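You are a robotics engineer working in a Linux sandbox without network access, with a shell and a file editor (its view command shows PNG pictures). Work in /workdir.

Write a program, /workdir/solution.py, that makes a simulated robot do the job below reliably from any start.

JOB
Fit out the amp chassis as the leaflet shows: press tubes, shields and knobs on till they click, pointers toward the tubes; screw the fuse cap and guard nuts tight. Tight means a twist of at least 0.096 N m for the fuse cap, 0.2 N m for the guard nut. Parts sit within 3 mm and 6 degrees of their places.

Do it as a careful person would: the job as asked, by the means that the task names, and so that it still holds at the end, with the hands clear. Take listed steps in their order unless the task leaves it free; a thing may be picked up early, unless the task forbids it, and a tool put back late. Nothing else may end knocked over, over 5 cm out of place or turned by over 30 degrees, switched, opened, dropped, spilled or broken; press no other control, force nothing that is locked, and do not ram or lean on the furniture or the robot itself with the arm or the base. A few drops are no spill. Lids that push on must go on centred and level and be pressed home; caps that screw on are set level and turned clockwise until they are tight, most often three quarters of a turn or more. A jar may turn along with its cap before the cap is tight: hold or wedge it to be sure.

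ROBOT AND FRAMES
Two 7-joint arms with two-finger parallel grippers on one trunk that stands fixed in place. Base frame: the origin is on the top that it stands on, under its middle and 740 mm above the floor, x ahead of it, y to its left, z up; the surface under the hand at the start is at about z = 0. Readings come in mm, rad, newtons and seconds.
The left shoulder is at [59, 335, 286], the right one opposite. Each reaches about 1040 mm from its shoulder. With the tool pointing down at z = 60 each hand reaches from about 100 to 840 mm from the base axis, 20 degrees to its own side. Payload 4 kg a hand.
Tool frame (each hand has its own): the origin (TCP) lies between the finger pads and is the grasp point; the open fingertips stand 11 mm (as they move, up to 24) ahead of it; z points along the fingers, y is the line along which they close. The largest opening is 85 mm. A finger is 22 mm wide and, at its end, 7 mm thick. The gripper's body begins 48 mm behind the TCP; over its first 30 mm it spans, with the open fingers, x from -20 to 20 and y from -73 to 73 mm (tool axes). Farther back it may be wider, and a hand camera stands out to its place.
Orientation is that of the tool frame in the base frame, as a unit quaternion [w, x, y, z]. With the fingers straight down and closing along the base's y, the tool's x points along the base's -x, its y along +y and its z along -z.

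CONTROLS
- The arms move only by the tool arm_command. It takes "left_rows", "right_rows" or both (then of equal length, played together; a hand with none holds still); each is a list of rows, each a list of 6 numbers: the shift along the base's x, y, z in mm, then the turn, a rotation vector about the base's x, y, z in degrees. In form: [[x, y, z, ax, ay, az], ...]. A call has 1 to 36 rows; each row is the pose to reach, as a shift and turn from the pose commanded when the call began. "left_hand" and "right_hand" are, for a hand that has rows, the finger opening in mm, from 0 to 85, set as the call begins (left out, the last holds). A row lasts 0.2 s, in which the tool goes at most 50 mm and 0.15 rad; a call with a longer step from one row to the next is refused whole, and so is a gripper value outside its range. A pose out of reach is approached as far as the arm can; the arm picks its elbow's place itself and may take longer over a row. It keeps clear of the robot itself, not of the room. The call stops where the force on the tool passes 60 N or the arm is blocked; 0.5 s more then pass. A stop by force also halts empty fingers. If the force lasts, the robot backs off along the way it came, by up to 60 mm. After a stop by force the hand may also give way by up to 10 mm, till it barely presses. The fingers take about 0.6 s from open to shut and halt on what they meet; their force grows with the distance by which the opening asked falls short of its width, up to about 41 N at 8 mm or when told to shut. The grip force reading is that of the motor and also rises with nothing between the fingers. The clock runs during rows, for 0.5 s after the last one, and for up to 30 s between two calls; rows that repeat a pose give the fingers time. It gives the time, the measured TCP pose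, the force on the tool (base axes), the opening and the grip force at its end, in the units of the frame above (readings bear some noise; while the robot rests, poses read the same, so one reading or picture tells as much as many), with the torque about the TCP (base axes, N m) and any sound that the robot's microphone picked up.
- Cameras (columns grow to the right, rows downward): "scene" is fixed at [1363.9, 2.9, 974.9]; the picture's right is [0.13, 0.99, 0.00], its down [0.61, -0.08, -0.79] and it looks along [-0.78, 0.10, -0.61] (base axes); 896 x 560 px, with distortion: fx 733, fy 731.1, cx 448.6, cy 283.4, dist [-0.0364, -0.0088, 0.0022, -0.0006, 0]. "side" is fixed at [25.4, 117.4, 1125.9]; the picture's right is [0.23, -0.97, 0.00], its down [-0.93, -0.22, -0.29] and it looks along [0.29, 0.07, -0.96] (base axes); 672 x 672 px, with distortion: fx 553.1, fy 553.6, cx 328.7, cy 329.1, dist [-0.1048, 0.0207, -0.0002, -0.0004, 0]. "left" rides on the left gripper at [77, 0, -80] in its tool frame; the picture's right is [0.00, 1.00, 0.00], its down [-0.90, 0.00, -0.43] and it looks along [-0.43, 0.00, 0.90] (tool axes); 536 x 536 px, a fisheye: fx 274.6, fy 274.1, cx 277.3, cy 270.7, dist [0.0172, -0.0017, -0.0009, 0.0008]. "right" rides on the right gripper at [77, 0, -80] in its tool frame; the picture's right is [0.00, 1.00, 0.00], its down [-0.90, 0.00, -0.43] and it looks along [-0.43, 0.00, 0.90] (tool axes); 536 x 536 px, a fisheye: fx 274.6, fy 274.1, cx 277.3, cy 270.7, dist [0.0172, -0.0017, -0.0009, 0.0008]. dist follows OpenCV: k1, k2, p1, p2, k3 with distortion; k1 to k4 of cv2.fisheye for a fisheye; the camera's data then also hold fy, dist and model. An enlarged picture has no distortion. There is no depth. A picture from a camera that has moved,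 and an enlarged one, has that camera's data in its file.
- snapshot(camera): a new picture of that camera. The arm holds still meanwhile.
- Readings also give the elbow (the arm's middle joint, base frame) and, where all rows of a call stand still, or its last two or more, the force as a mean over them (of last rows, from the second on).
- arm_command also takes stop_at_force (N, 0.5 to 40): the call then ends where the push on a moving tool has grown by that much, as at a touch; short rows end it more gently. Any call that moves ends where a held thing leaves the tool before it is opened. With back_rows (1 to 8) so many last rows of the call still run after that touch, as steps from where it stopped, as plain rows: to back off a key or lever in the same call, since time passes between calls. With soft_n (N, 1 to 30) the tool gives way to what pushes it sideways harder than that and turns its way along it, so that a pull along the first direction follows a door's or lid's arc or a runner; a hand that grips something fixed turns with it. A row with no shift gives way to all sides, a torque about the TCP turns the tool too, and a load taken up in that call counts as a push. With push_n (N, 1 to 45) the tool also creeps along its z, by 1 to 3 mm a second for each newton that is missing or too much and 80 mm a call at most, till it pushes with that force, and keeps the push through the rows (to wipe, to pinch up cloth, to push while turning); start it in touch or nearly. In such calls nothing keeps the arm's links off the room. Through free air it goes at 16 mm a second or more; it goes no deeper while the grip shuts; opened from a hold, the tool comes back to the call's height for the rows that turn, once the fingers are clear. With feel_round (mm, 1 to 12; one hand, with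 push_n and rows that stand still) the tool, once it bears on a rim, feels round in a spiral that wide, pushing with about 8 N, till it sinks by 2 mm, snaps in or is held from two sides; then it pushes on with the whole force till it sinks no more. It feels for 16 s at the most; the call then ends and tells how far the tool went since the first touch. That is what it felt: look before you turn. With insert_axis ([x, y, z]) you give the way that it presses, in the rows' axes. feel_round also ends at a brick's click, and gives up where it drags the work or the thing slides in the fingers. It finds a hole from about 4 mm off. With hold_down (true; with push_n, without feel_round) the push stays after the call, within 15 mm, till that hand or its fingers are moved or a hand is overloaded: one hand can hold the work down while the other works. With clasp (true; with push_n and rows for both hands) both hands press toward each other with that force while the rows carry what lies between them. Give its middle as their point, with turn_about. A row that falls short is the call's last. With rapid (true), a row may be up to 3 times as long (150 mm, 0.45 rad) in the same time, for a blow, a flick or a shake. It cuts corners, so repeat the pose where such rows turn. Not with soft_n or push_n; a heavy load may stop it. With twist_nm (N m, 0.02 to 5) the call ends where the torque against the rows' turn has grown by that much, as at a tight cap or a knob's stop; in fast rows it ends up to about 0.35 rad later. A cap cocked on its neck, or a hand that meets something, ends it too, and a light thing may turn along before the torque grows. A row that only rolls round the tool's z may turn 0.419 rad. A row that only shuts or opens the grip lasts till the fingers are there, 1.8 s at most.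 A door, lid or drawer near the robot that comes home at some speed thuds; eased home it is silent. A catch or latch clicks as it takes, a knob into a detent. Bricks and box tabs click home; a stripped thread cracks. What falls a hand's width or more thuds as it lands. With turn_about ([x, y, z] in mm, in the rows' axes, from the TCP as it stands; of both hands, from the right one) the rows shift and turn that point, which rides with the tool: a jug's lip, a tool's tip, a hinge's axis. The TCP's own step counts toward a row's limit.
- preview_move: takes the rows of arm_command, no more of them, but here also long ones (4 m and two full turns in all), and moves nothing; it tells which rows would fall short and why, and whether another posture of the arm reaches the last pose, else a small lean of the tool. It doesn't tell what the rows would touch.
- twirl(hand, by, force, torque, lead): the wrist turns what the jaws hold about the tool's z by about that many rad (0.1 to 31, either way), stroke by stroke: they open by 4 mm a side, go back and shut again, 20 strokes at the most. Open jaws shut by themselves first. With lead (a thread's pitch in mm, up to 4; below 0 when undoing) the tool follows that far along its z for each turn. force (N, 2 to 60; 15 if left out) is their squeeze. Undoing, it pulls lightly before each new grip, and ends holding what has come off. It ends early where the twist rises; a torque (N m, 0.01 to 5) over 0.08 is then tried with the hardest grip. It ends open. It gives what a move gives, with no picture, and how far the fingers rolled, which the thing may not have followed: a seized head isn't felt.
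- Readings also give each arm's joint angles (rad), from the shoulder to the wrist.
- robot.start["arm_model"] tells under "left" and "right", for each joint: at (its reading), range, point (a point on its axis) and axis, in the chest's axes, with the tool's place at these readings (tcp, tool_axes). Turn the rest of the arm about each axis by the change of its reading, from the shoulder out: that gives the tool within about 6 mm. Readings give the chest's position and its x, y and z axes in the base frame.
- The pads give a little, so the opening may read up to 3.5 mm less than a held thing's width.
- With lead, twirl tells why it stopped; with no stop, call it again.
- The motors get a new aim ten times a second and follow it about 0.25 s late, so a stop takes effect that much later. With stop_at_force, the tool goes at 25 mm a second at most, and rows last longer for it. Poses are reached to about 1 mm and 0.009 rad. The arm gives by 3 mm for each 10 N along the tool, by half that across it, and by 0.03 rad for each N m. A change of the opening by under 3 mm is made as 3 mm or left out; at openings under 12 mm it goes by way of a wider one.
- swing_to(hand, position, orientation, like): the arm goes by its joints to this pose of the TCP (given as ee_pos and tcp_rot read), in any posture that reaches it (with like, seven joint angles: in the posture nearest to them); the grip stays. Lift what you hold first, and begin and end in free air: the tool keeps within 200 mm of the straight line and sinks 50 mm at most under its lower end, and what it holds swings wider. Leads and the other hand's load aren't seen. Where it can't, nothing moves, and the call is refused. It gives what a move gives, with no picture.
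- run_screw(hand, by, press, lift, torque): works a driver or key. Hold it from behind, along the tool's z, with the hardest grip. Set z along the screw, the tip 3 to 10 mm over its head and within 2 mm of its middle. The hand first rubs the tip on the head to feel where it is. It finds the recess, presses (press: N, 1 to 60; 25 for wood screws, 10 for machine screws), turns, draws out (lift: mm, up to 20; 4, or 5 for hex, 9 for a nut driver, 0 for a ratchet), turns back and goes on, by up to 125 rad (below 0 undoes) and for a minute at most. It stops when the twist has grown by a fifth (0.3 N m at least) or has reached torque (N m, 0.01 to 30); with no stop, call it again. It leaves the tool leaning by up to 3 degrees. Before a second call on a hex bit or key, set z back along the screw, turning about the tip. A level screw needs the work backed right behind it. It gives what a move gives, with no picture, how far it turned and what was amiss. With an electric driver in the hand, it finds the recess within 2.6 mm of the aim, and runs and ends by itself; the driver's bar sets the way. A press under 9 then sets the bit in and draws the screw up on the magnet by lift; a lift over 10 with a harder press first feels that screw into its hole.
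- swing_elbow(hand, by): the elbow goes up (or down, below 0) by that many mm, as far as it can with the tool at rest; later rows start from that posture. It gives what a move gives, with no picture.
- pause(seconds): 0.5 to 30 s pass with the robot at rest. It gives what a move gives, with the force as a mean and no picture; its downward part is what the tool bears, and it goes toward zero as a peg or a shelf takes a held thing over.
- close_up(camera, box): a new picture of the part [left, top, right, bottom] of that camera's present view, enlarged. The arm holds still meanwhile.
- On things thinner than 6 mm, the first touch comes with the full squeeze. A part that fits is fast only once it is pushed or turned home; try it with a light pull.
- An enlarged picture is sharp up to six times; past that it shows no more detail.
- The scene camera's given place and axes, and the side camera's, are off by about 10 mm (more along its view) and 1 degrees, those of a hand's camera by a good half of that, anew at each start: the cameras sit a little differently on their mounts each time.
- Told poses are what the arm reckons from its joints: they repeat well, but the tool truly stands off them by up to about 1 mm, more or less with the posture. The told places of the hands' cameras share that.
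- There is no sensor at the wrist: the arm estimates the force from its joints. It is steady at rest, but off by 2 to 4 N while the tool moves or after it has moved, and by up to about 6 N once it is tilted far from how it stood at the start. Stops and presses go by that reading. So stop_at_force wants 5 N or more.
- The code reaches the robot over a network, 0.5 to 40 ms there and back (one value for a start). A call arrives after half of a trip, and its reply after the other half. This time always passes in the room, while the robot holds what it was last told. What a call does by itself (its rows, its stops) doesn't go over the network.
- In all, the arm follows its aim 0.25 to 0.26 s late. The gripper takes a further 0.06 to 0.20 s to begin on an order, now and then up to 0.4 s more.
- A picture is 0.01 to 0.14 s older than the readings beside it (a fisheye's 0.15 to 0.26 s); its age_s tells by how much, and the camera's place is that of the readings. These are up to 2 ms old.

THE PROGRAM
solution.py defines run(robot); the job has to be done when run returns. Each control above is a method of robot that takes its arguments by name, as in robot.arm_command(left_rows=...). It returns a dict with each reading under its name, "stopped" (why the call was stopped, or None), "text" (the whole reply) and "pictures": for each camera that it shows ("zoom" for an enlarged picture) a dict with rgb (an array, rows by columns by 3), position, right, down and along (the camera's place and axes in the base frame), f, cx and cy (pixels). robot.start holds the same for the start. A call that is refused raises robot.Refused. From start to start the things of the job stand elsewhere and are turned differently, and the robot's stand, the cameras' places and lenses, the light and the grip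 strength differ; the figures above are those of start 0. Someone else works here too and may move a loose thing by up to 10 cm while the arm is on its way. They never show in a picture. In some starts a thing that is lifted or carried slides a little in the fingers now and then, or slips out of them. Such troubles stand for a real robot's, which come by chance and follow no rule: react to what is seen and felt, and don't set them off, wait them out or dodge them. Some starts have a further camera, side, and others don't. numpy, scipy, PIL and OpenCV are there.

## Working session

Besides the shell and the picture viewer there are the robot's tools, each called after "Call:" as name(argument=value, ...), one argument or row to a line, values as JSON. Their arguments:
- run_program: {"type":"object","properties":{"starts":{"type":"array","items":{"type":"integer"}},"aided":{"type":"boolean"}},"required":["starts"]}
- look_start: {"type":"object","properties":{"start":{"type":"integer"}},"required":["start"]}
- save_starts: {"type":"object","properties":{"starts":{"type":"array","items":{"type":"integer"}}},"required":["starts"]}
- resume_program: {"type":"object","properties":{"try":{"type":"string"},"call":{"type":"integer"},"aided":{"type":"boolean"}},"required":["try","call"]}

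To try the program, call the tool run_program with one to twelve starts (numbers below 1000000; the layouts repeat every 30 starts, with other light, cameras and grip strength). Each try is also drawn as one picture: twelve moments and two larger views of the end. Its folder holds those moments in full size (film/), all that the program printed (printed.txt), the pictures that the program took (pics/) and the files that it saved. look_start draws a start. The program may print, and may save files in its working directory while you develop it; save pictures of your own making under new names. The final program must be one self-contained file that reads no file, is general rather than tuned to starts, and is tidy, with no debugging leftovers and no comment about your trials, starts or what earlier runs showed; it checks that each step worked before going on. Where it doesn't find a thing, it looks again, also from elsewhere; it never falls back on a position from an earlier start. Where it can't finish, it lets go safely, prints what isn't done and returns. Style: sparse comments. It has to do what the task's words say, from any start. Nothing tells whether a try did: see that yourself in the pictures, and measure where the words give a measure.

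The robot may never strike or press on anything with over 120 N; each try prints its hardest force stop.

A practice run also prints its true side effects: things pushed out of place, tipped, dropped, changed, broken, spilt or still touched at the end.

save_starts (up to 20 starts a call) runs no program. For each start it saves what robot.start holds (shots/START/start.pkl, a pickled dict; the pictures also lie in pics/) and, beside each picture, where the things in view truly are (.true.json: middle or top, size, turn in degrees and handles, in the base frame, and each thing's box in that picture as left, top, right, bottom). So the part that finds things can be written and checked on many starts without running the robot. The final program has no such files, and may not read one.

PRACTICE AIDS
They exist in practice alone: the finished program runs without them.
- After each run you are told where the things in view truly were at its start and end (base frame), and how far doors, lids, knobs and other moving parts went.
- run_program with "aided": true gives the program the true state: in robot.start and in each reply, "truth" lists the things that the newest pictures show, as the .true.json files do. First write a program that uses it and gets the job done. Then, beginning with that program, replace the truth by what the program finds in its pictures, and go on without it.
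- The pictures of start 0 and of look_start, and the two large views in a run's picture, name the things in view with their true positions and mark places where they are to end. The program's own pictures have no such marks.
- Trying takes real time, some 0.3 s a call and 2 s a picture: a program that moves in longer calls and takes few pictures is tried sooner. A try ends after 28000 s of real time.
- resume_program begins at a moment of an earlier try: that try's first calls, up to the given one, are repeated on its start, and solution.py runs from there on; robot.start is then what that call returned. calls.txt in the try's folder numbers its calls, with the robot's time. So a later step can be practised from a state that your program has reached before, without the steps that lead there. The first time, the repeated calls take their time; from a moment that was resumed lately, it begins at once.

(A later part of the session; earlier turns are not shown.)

```bash
cd /workdir; ls; ls dev runs; wc -l dev/p*.py
```

```text
data_a.pkl
data_a_hard.pkl
data_b.pkl
data_b_hard.pkl
dev
net0.pkl
net1.pkl
net1b.pkl
net2.pkl
net3.pkl
net3a.pkl
net3b.pkl
pics
runs
shots
solution.py
sprites1.pkl
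sprites2.pkl
start0
train.log
train3.log
view
dev:
az.pkl
ba.py
ba2.py
base0.py
build.py
cal.py
chassisX.npy
d.py
db0.pkl
db1.pkl
dry.py
e10.py
e11.py
e12.py
ev.py
ev2.py
exp_common.py
fake.py
fix.pkl
fixfit.py
fx.py
hard.py
held.py
ins.py
lab.py
lab0.py
lab2.py
lay.py
lg.sh
meas.py
mine.py
mont.py
mos.py
mount0.pkl
nn.py
old
old_p2_cam.py
p1_core.py
p2_cam.py
p3_world.py
p4_arm.py
p5_sight.py
p6_plan.py
p7_job.py
pack.py
packb.py
patch.py
picks.py
poses0.pkl
relab.py
relab2.py
rig0.py
rp.py
s.py
scenes.pkl
scenes0.py
scenes_old.pkl
scr.py
shapes.pkl
show.sh
slide.py
snap.py
st.py
sub.py
sv.py
syn.py
train.py
truth.py
tumble.py
val.py
x1.py
x2.py
x3.py

runs:
003_start0
004_start0
005_start0
005_start30
005_start60
006_start0
007_start0
007_start25
008_start0
008_start30
008_start60
009_start0
009_start30
009_start60
010_start0
010_start30
010_start60
011_start100
011_start101
011_start90
011_start91
011_start92
011_start93
011_start94
011_start95
011_start96
011_start97
011_start98
011_start99
012_start102
012_start103
012_start104
012_start105
012_start106
012_start107
012_start108
012_start109
012_start110
012_start124
013_start111
013_start112
013_start113
013_start114
013_start115
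013_start116
013_start117
013_start118
013_start119
013_start131
014_start0
014_start30
014_start60
015_start1
015_start2
015_start4
015_start5
016_start4
017_start1
017_start10
017_start2
017_start3
017_start4
017_start5
017_start6
017_start7
017_start8
017_start9
018_start1
018_start7
018_start9
019_start1
019_start7
019_start9
020_start200
020_start202
020_start204
020_start205
020_start207
020_start208
020_start210
020_start213
020_start215
020_start218
021_start11
021_start12
021_start13
021_start14
021_start15
021_start16
021_start17
021_start18
022_start19
022_start20
022_start21
022_start22
022_start23
022_start24
022_start26
022_start27
022_start28
022_start29
022_start41
022_start55
023_start300
023_start301
023_start302
023_start303
023_start304
023_start305
023_start306
023_start307
023_start48
023_start57
  185 dev/p1_core.py
    6 dev/p2_cam.py
  172 dev/p3_world.py
  266 dev/p4_arm.py
  287 dev/p5_sight.py
  254 dev/p6_plan.py
  454 dev/p7_job.py
   66 dev/pack.py
   43 dev/packb.py
   80 dev/patch.py
   11 dev/picks.py
 1824 total
```

```bash
cd /workdir; cat dev/p7_job.py
```

```text
# ---------------------------------------------------------------- the cell

FIXTURES = ("tube tray", "parts tray", "cable tray", "bin", "leaflet")
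PATIENCE = 1500


class Cell:
    """The robot's readings and what is known of the things round it."""

    def __init__(self, robot):
        self.robot, self.now, self.clicked = robot, dict(robot.start), False
        self.fixed = {kind: Thing(kind, np.eye(4)) for kind in ("table", "room", "trunk", "unseen")}
        self.loose, self.done, self.rested, self.rng = [], [], [], np.random.default_rng(0)
        self.lost, self.busy, self.failures, self.pushes = None, None, 0, 0
        self.arms = [Arm(self, name) for name in HANDS]

    def call(self, name, **arguments):
        try:
            reply = getattr(self.robot, name)(**arguments)
        except self.robot.Refused as refusal:
            raise Trouble(f"{name} was refused: {refusal}") from None
        self.now.update(reply)
        self.clicked |= bool(re.search("heard:.*(snap|click)", reply["text"]))
        return reply

    @property
    def chassis(self):
        return self.fixed["chassis"]

    def seated(self, kind, place):
        return Thing(kind, self.chassis.pose @ frame((*place, SEATS[kind].home)))

    @property
    def things(self):
        return [*self.fixed.values(), *self.loose, *(arm.column for arm in self.arms), *(self.seated(*step) for step in self.done)]

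    def besides(self, part):
        return [thing for thing in self.things if thing is not part]

    def make_way(self, arm):
        self.busy = arm
        for other in self.arms:
            if other is not arm and norm(other.q - other.parked) > 0.15:
                other.travel(other.parked)

    def arm_near(self, point):
        return self.arms[int(point[1] < 0)]

    def survey(self):
        """Find the chassis, set both cameras true by it, and find everything else."""
        arms, views = sorted(self.arms, key=lambda arm: abs(arm.pose[1, 3])), []
        for _ in range(3):
            views += arms[0].look([(290, y, 50) for y in (-110, 0, 110)], 370, views, 180)
            chassis = find_flat("chassis", views)
            if chassis and fit(chassis, views, FLAT, reaches=(25, 18, 12, 8, 5), arm=arms[0]).sureness > 0.3:
                break
        else:
            raise Trouble("the chassis is not to be seen")
        self.fixed["chassis"], views = chassis, []
        for arm in arms:
            self.calibrate(arm, arm is arms[0])
            views += self.sweep(arm)
        for kind in FIXTURES:
            if not self.locate(kind, views):
                views += [view for arm in arms for view in self.sweep(arm, views)]
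                self.locate(kind, views)
        del self.fixed["unseen"]
        self.take_in(views)

    def locate(self, kind, views):
        """Find a fixture; whether the views bear it out well."""
        others = [self.fixed[other] for other in ("chassis", *FIXTURES) if other in self.fixed and other != kind]
        if fixture := find_flat(kind, views, 0, others):
            self.fixed[kind] = fit(fixture, views, FLAT, reaches=(20, 12, 8, 5, 4))
        return fixture and fixture.sureness > 0.08

    def calibrate(self, arm, first):
        targets = apply(self.chassis.pose, [(0, 90, 60), (-40, 0, 60), (20, 90, 60), (-50, -70, 60)] * 2)
        seen = Thing("chassis", self.chassis.pose)
        fit(seen, arm.look(targets, 250), FLAT, reaches=(22, 16, 12, 8, 5, 4, 3, 3), arm=arm)
        if first:
            self.chassis.pose = seen.pose
        arm.shift += self.chassis.pose[:3, 3] - seen.pose[:3, 3]

    def sweep(self, arm, earlier=(), distance=380):
        x, y = self.chassis.pose[:2, 3]
        places = [(-150, 60), (20, 20), (150, 150), (160, 330), (120, 480), (0, 500), (-160, 470), (0, 330), (-170, 250), (0, 230)]
        return arm.look([(max(x + a, 130), y + arm.side * b, 10) for a, b in places], distance, earlier, 180)

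    def take_in(self, views, near=UP, radius=70):
        """Add what the views show to the loose parts, and forget what was known near a point."""
        seated, fixed, fresh = [self.seated(*step) for step in self.done], list(self.fixed.values()), []
        for part in sorted((p for kind in PARTS for p in find_parts(kind, views, fixed)), key=lambda part: -part.sureness):
            if clearance(part.middle[None, None], 0, fixed)[0] > -2 and not any(same_place(part, t) for t in seated + fresh):
                fresh.append(part)
        kept = [part for part in self.loose if norm(part.middle - near) > radius]
        fresh = [part for part in fresh if not any(same_place(part, t) for t in kept)]
        self.loose = kept + [part for part in fresh if borne(part, fixed + seated + kept + fresh)]

    def inspect(self, point, distance=200, radius=70):
        """Look at a point from three sides, and after failures from more."""
        views = self.arm_near(point).look([point] * (3 + min(self.failures, 2)), distance)
        self.take_in(views, point, radius * (len(views) > 1))
        return views

    def left(self, kind):
        return PARTS[kind] - sum(step[0] == kind for step in self.done)

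    def likely(self, kind):
        """The loose parts of a kind, no more of them than there can be."""
        return sorted((part for part in self.loose if part.kind == kind), key=lambda part: -part.sureness)[:self.left(kind)]

    def seek(self, kind, near, wanted=1, sweeps=4):
        """Look about, first near a point, till so many loose parts of the kind are known."""
        arms, views = sorted(self.arms, key=lambda arm: arm is not self.arm_near(near)), []
        if len(self.likely(kind)) < wanted:
            self.inspect(near, 300)
        for distance, arm in list(itertools.product((380, 270), arms))[:sweeps]:
            if len(self.likely(kind)) < wanted:
                views += self.sweep(arm, views, distance)
                self.take_in(views[-20:], near, 0)
        return self.likely(kind)

    def find(self, kind):
        """A loose part of the kind, seen from close by; the uppermost comes first."""
        where = self.chassis.middle
        for _ in range(4):
            if not (parts := self.seek(kind, where)):
                break
            guess = max(parts, key=lambda part: part.middle[2] + 30 * self.failures * self.rng.random())
            if part := self.closer(guess):
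                return part
            where = guess.middle
        raise Trouble(f"no {kind} is to be found")

    def closer(self, part):
        self.inspect(part.middle, 300 if part.kind == "guard" else 200)
        least = max(SURE - 0.05 * self.failures, FAINT)
        seen = [p for p in self.loose if p.kind == part.kind and p.sureness > least and norm(p.middle - part.middle) < 50]
        return min(seen, key=lambda p: norm(p.middle - part.middle), default=None)

    def check_seat(self, home):
        """Look whether the chassis has moved, and what lies about a seat."""
        seen = fit(Thing("chassis", self.chassis.pose), self.inspect(home.middle, 250, 0), FLAT, reaches=(12, 8, 5, 4, 3))
        if seen.sureness > 0.4 and norm(apply(seen.pose @ inv(self.chassis.pose), home.middle) - home.middle) > 2:
            self.chassis.pose = seen.pose

    def in_seat(self, home):
        """The loose part, if any, that is in a seat or in the way to it."""
        skin = apply(home.pose, home.skin())
        gaps = {part: part.distance(skin).min() for kind in PARTS for part in self.likely(kind) if part.middle[2] > DECK}
        return min((part for part in gaps if gaps[part] < 15), key=gaps.get, default=None)

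    def grasps(self, part, shaky=False):
        """After failures the order is shuffled, so that another grasp gets its turn."""
        options = grasps(part, self.besides(part), shaky or self.failures > 1)
        luck = {id(grasp.hold): self.rng.normal(0, 0.5 * min(self.failures, 3)) for grasp in options}
        return sorted((grasp._replace(cost=grasp.cost + luck[id(grasp.hold)]) for grasp in options), key=lambda grasp: grasp.cost)


def borne(part, things):
    """Whether something is near enough to a part to bear it."""
    return clearance(apply(part.pose, part.skin())[None], 0, [t for t in things if t is not part])[0] < 9


def same_place(a, b):
    if a.kind == b.kind == "guard":
        return True
    return min(a.distance(b.middle[None])[0], b.distance(a.middle[None])[0]) < 2


# ---------------------------------------------------------------- handling

def pick(cell, plan):
    arm, part, grasp, hold = plan.arm, plan.part, plan.grasp, plan.grasp.hold
    cell.make_way(arm)
    arm.grip(grasp.opening)
    arm.travel(picking(arm, grasp, arm.obstacles(part), plan.onward)[0])
    view = arm.picture(part.middle, {"guard": 180, **dict.fromkeys(SMALL, 80)}.get(part.kind, 130)).suited(part.kind)
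    seen = fit(Thing(part.kind, part.pose), [view], vec(0.3, 0.3, 0.01, 1e-4, 1e-4, 0.005), reaches=(5, 4, 3))
    if seen.sureness < FAINT and not cell.failures:
        raise Trouble(f"the {part.kind} is not where it was")
    tool = seen.pose @ inv(part.pose) @ grasp.tool if seen.sureness > SURE and norm(seen.middle - part.middle) < 6 else grasp.tool
    arm.line(backed(tool, 45))
    # A fuse that lies flat is so thin that the pads have to touch the ground.
    for _ in range(2):
        if not arm.line(lifted(tool, -1.5 * (part.kind == "fuse" and part.axis[2] < 0.5)), step=3, stop_at_force=7):
            break
    if reached := norm(arm.pose[:3, 3] - tool[:3, 3]) < 2.5:
        arm.grip(hold.width - 10)
    if not reached or not max(-5, -hold.width / 2) < arm.width - hold.width < 3.5:
        let_go(arm, grasp.opening)
        raise Trouble(f"the fingers missed the {part.kind}")
    cell.loose.remove(part)
    off, arm.held, arm.gripped = inv(arm.pose) @ tool, part, arm.width
    arm.in_hand = frame(off[:3, 3] * (1, 0, 1), turn(rotvec(off[:3, :3]) * (0, 1, 0))) @ hold.pose
    if arm.line(lifted(arm.aim, 70), step=5, stop_at_force=40 if part.kind == "knob" else 25):
        let_go(arm, grasp.opening)
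        raise Trouble(f"the {part.kind} does not come up")


def let_go(arm, opening=None):
    if arm.held:
        arm.held.pose = arm.load
        arm.cell.loose.append(arm.held)
    arm.held = None
    arm.grip(opening or arm.width + PLAY + 1)
    arm.line(backed(arm.aim, 60), step=10)


def bring(arm, goal):
    """Carry the held part to above the goal; the tool's pose at the goal."""
    _, tool, q = placing(arm, Hold(arm.in_hand, arm.gripped, 0, 0), goal, arm.obstacles(), 0.3)
    arm.travel(q)
    return tool


def put_down(arm, goal):
    tool = bring(arm, goal)
    arm.sink(lifted(tool, -hand_gap(tool[None], arm.width + PLAY, arm.cell.things)[0]))
    let_go(arm)


def push(cell, part, yielding=()):
    """Shove the part to where it can be grasped; whether there was a way."""
    if not (found := best_push(cell.arms, part, cell.besides(part), yielding, cell.pushes)):
        return False
    arm, q, start, stroke, rolls = found
    cell.pushes += 1
    cell.make_way(arm)
    arm.grip(0)
    arm.travel(q)
    arm.line(backed(start, 45))
    stopped = arm.line(lifted(start, -6 * rolls), step=3, stop_at_force=6)
    if rolls:
        arm.line(shifted(arm.aim, stroke), step=3, push_n=5)
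    elif not stopped:
        arm.line(shifted(start, stroke), step=4, stop_at_force=15)
    went = (arm.pose[:3, 3] - start[:3, 3]) * (1, 1, 0)
    part.pose = shifted(part.pose, went / (1 + rolls))
    arm.line(backed(shifted(arm.aim, -2 * (not rolls) * unit(stroke)), 60), step=10)
    if norm(went) < norm(stroke) / 2:
        raise Trouble(f"the {part.kind} does not give way")
    return True


def relocate(cell, part, goal=None, shaky=False):
    """Put the part somewhere else, best so that it can go on from there to the goal; whether there was a way."""
    things, options, ways = cell.besides(part), cell.grasps(part, shaky), []
    for rest in itertools.chain(rests(part, cell.arms, things), as_it_is(part, cell.arms, things)) if options else ():
        tried = any(norm(T - rest.poses[0]).max() < 0.5 for T in cell.rested)
        if not tried and (plan := best_plan(cell.arms, part, options, rest, things, 6)):
            ways.append((plan, rest))
            if goal is None or leads_on(cell, Thing(part.kind, rest.poses[0]), goal, things):
                del ways[:-1]
                break
    if ways:
        plan, rest = ways[0]
        pick(cell, plan)
        cell.rested.append(rest.poses[0])
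        put_down(plan.arm, rest)
    return bool(ways)


def make_room(cell, part, goal=None):
    """Move a part that cannot be taken as it lies, or else one of its neighbours."""
    if relocate(cell, part, goal) or push(cell, part) or relocate(cell, part, goal, True):
        return
    skin = apply(part.pose, part.skin())
    near = sorted((t for t in cell.loose if t is not part and t.distance(skin).min() < 70), key=lambda t: t.distance(skin).min())[:3]
    if any((seen := cell.closer(other)) and (relocate(cell, seen) or push(cell, seen)) for other in near):
        return
    if not any((seen := cell.closer(other)) and push(cell, seen, cell.loose) for other in [part, *near]):
        raise Trouble("there is no way to take the next part")


def leads_on(cell, part, goal, things):
    if part.axis[2] < 0.5 and goal.slant < 45:
        goal = next(rests(part, cell.arms, things))
    return best_plan(cell.arms, part, grasps(part, things), goal, things, 1)


def recover(cell):
    """After trouble, put down what a hand holds, and look for what has slipped out."""
    for arm in cell.arms:
        if part := arm.held:
            arm.line(lifted(arm.aim, 30), step=10, stop_at_force=15)
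            part.pose, hold = arm.load, Hold(arm.in_hand, arm.gripped, 0, 0)
            goals = itertools.chain(rests(part, cell.arms, cell.things), as_it_is(part, cell.arms, cell.things))
            if not (goal := next((goal for goal in goals if placing(arm, hold, goal, arm.obstacles())[0] < np.inf), None)):
                raise Trouble(f"there is no place to put the {part.kind} down")
            put_down(arm, goal)
    if part := cell.lost:
        cell.lost = None
        cell.seek(part.kind, part.middle * (1, 1, 0) + 40 * UP, cell.left(part.kind), 1)


# ---------------------------------------------------------------- fitting

def insert(cell, arm, kind, goal):
    """Lower the held part into its seat; where it catches on the rim, feel round for the hole."""
    seat = SEATS[kind]
    rest = lifted(bring(arm, goal), seat.rest - seat.home)
    cell.clicked, caught = False, (seat.ledge - seat.rest) / 2
    depth = 6 if kind == "guard nut" else 3
    if (high := arm.sink(lifted(rest, -depth)) - depth) > caught:
        arm.through([arm.aim] * 3, push_n=10, feel_round=4, insert_axis=[0, 0, -1])
        high = arm.sink(lifted(arm.aim, rest[2, 3] - depth - arm.aim[2, 3])) - depth
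    # A nut that is upside down goes too deep.
    if flipped := kind == "guard nut" and high < -2.5:
        arm.in_hand = arm.in_hand @ frame((0, 0, 17), DOWN)
    if flipped or high > caught:
        arm.line(lifted(rest, goal.rise), step=5, stop_at_force=15)
        raise Trouble(f"the {kind} does not go into its seat")


def come_over(cell, part, goal, level, width):
    """Bring the better hand to above a part in its seat; the arm, and the tool's pose with the fingertips at a level on the part."""
    things, plans = cell.besides(part), []
    for arm, slant in itertools.product(cell.arms, (0, 9, -9)):
        hold = Hold(frame((0, 0, tip(width)), turn((0, 1, 0), slant)) @ frame((0, 0, level), DOWN), width, 0, 0)
        cost, tool, q = placing(arm, hold, goal, things + arm.other.aside, 0.5)
        plans.append((cost + abs(slant) / 3 + arm.misses + norm(arm.pose[:3, 3] - part.middle) / 300, arm, tool, q))
    _, arm, tool, q = min(plans, key=lambda plan: plan[0])
    cell.make_way(arm)
    arm.grip(width and width + PLAY + 1)
    arm.travel(q)
    return arm, tool


def press_on_top(cell, part, home):
    arm, tool = come_over(cell, part, Goal(home.pose @ spins(15), 25), home.high[2] + 2, 0)
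    arm.sink(lifted(tool, -4))
    arm.press(52)
    arm.line(backed(arm.aim, 60))
    if not cell.clicked:
        raise Trouble(f"the {part.kind} does not click")


def screw(cell, part, home, fresh):
    """Run the part down stroke by stroke, the last ones slowly, till the pads slip on it against a full twist."""
    seat, width = SEATS[part.kind], BANDS[part.kind][0][2]
    goal, opening, thread = Goal(home.pose @ spins(6), 35, screwed=True), width + PLAY + 1, 360 * (seat.rest - seat.home)
    arm, tool = come_over(cell, part, goal, 6.5, width)
    things, ends = arm.obstacles(part), []
    for way in (-5, 5):
        end, q = 3 * way, arm.kin.track(arm.q, tool)[0]
        while abs(end) < 75:
            q, reached = arm.kin.track(q, pose := goal.rolled(tool, end + way))
            if not (reached and arm.kin.spans(pose)) or arm.kin.slack(q) < 0.1 or hand_gap(pose[None], opening, things)[0] < 0.5:
                break
            end += way
        ends.append(end)

    def roll(start, end, step, jaws):
        arm.through([goal.rolled(tool, by) for by in np.linspace(start, end, int(abs(end - start) / step) + 2)[1:]], jaws)
        return arm.read("ft_torque")[2]

    (back, forth), at, turned, twists = ends, 0, 0, []
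    try:
        free = not arm.line(tool, step=4, stop_at_force=9)
        while free and turned < thread + 1080 and sum(twists[-3:]) < 3 * TIGHT:
            roll(at, back, 8, opening)
            slow = turned >= fresh * thread
            at = min(forth, back + 60) if slow else forth
            twist = roll(back, at, 2 if slow else 8, 0)
            turned, free = turned + at - back, abs(arm.width - width) < 4
            if slow:
                arm.grip(opening)
                twists.append(free * (twist - arm.read("ft_torque")[2]))
    finally:
        let_go(arm, opening)
    if sum(twists[-3:]) < 3 * TIGHT:
        raise Trouble(f"the {part.kind} does not get tight")


def sits(part, home):
    off = inv(home.pose) @ part.pose
    turned = part.kind == "knob" and abs(yaw_of(off)) > 5
    return norm(off[:2, 3]) < 3 and angle(off[:3, 2], UP) < 9 and -4 < off[2, 3] < 10 and not turned


def check_pointer(cell, part, home):
    """A knob clicks on whichever way it points."""
    views = [view.suited("knob") for view in cell.arm_near(home.middle).look([home.middle] * 3, 200)]
    guesses = [Thing("knob", T) for T in home.pose @ spins(30) if len(views) > 1]
    seen = max((fit(guess, views, vec(1, 1, 1, 0.01, 0.01, 1)) for guess in guesses), key=lambda guess: guess.sureness, default=None)
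    if seen and seen.sureness > SURE and not sits(seen, home):
        part.pose = seen.pose
        raise Trouble("the knob points the wrong way")


def install(cell, kind, place):
    """One attempt at a step: it ends with the step done, with a part moved to a better place, or in trouble."""
    if cell.failures:
        cell.check_seat(cell.seated(kind, place))
    seat, home = SEATS[kind], cell.seated(kind, place)
    goal, part = Goal(home.pose @ symmetries(kind), seat.over - seat.home, seat.slant), cell.in_seat(home)
    cell.clicked = False
    if fresh := not (part and part.kind == kind and kind in THREADED + CLICKING and sits(part, home) and cell.failures % 2):
        part = part and cell.closer(part) or cell.find(kind)
        if part.kind != kind:
            return make_room(cell, part)
        if cell.failures % 4 == 3 and push(cell, part):
            raise Trouble(f"the {kind} had to be moved")
        if not (plan := best_plan(cell.arms, part, cell.grasps(part), goal, cell.besides(part))):
            return make_room(cell, part, goal)
        pick(cell, plan)
        insert(cell, plan.arm, kind, goal)
        if kind in CLICKING:
            plan.arm.press(28)
        let_go(plan.arm)
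    if kind in THREADED:
        screw(cell, part, home, fresh)
    if kind in CLICKING and not cell.clicked:
        press_on_top(cell, part, home)
    if kind == "knob":
        check_pointer(cell, part, home)
    cell.loose.remove(part)
    cell.done.append((kind, place))


def carry_out(cell, step):
    """Attempt a step till it is done, within a limit of time."""
    start, cell.failures, cell.pushes, cell.rested = cell.now["t"], 0, 0, []
    for arm in cell.arms:
        arm.misses = 0
    for _ in range(14):
        if step in cell.done or cell.now["t"] > start + PATIENCE:
            break
        try:
            recover(cell)
            install(cell, *step)
        except Trouble as trouble:
            print(trouble)
            cell.failures += 1
            cell.busy.misses += 1
    return step in cell.done


def run(robot):
    cell = Cell(robot)
    steps = [(kind, place) for kind, seat in SEATS.items() for place in seat.places]
    try:
        cell.survey()
        all(carry_out(cell, step) for step in steps)
        recover(cell)
        cell.make_way(None)
    except Trouble as trouble:
        print(trouble)
    missing = [kind for kind, place in steps if (kind, place) not in cell.done]
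    print("Not done: " + ", ".join(missing) if missing else "All parts are fitted.")
```

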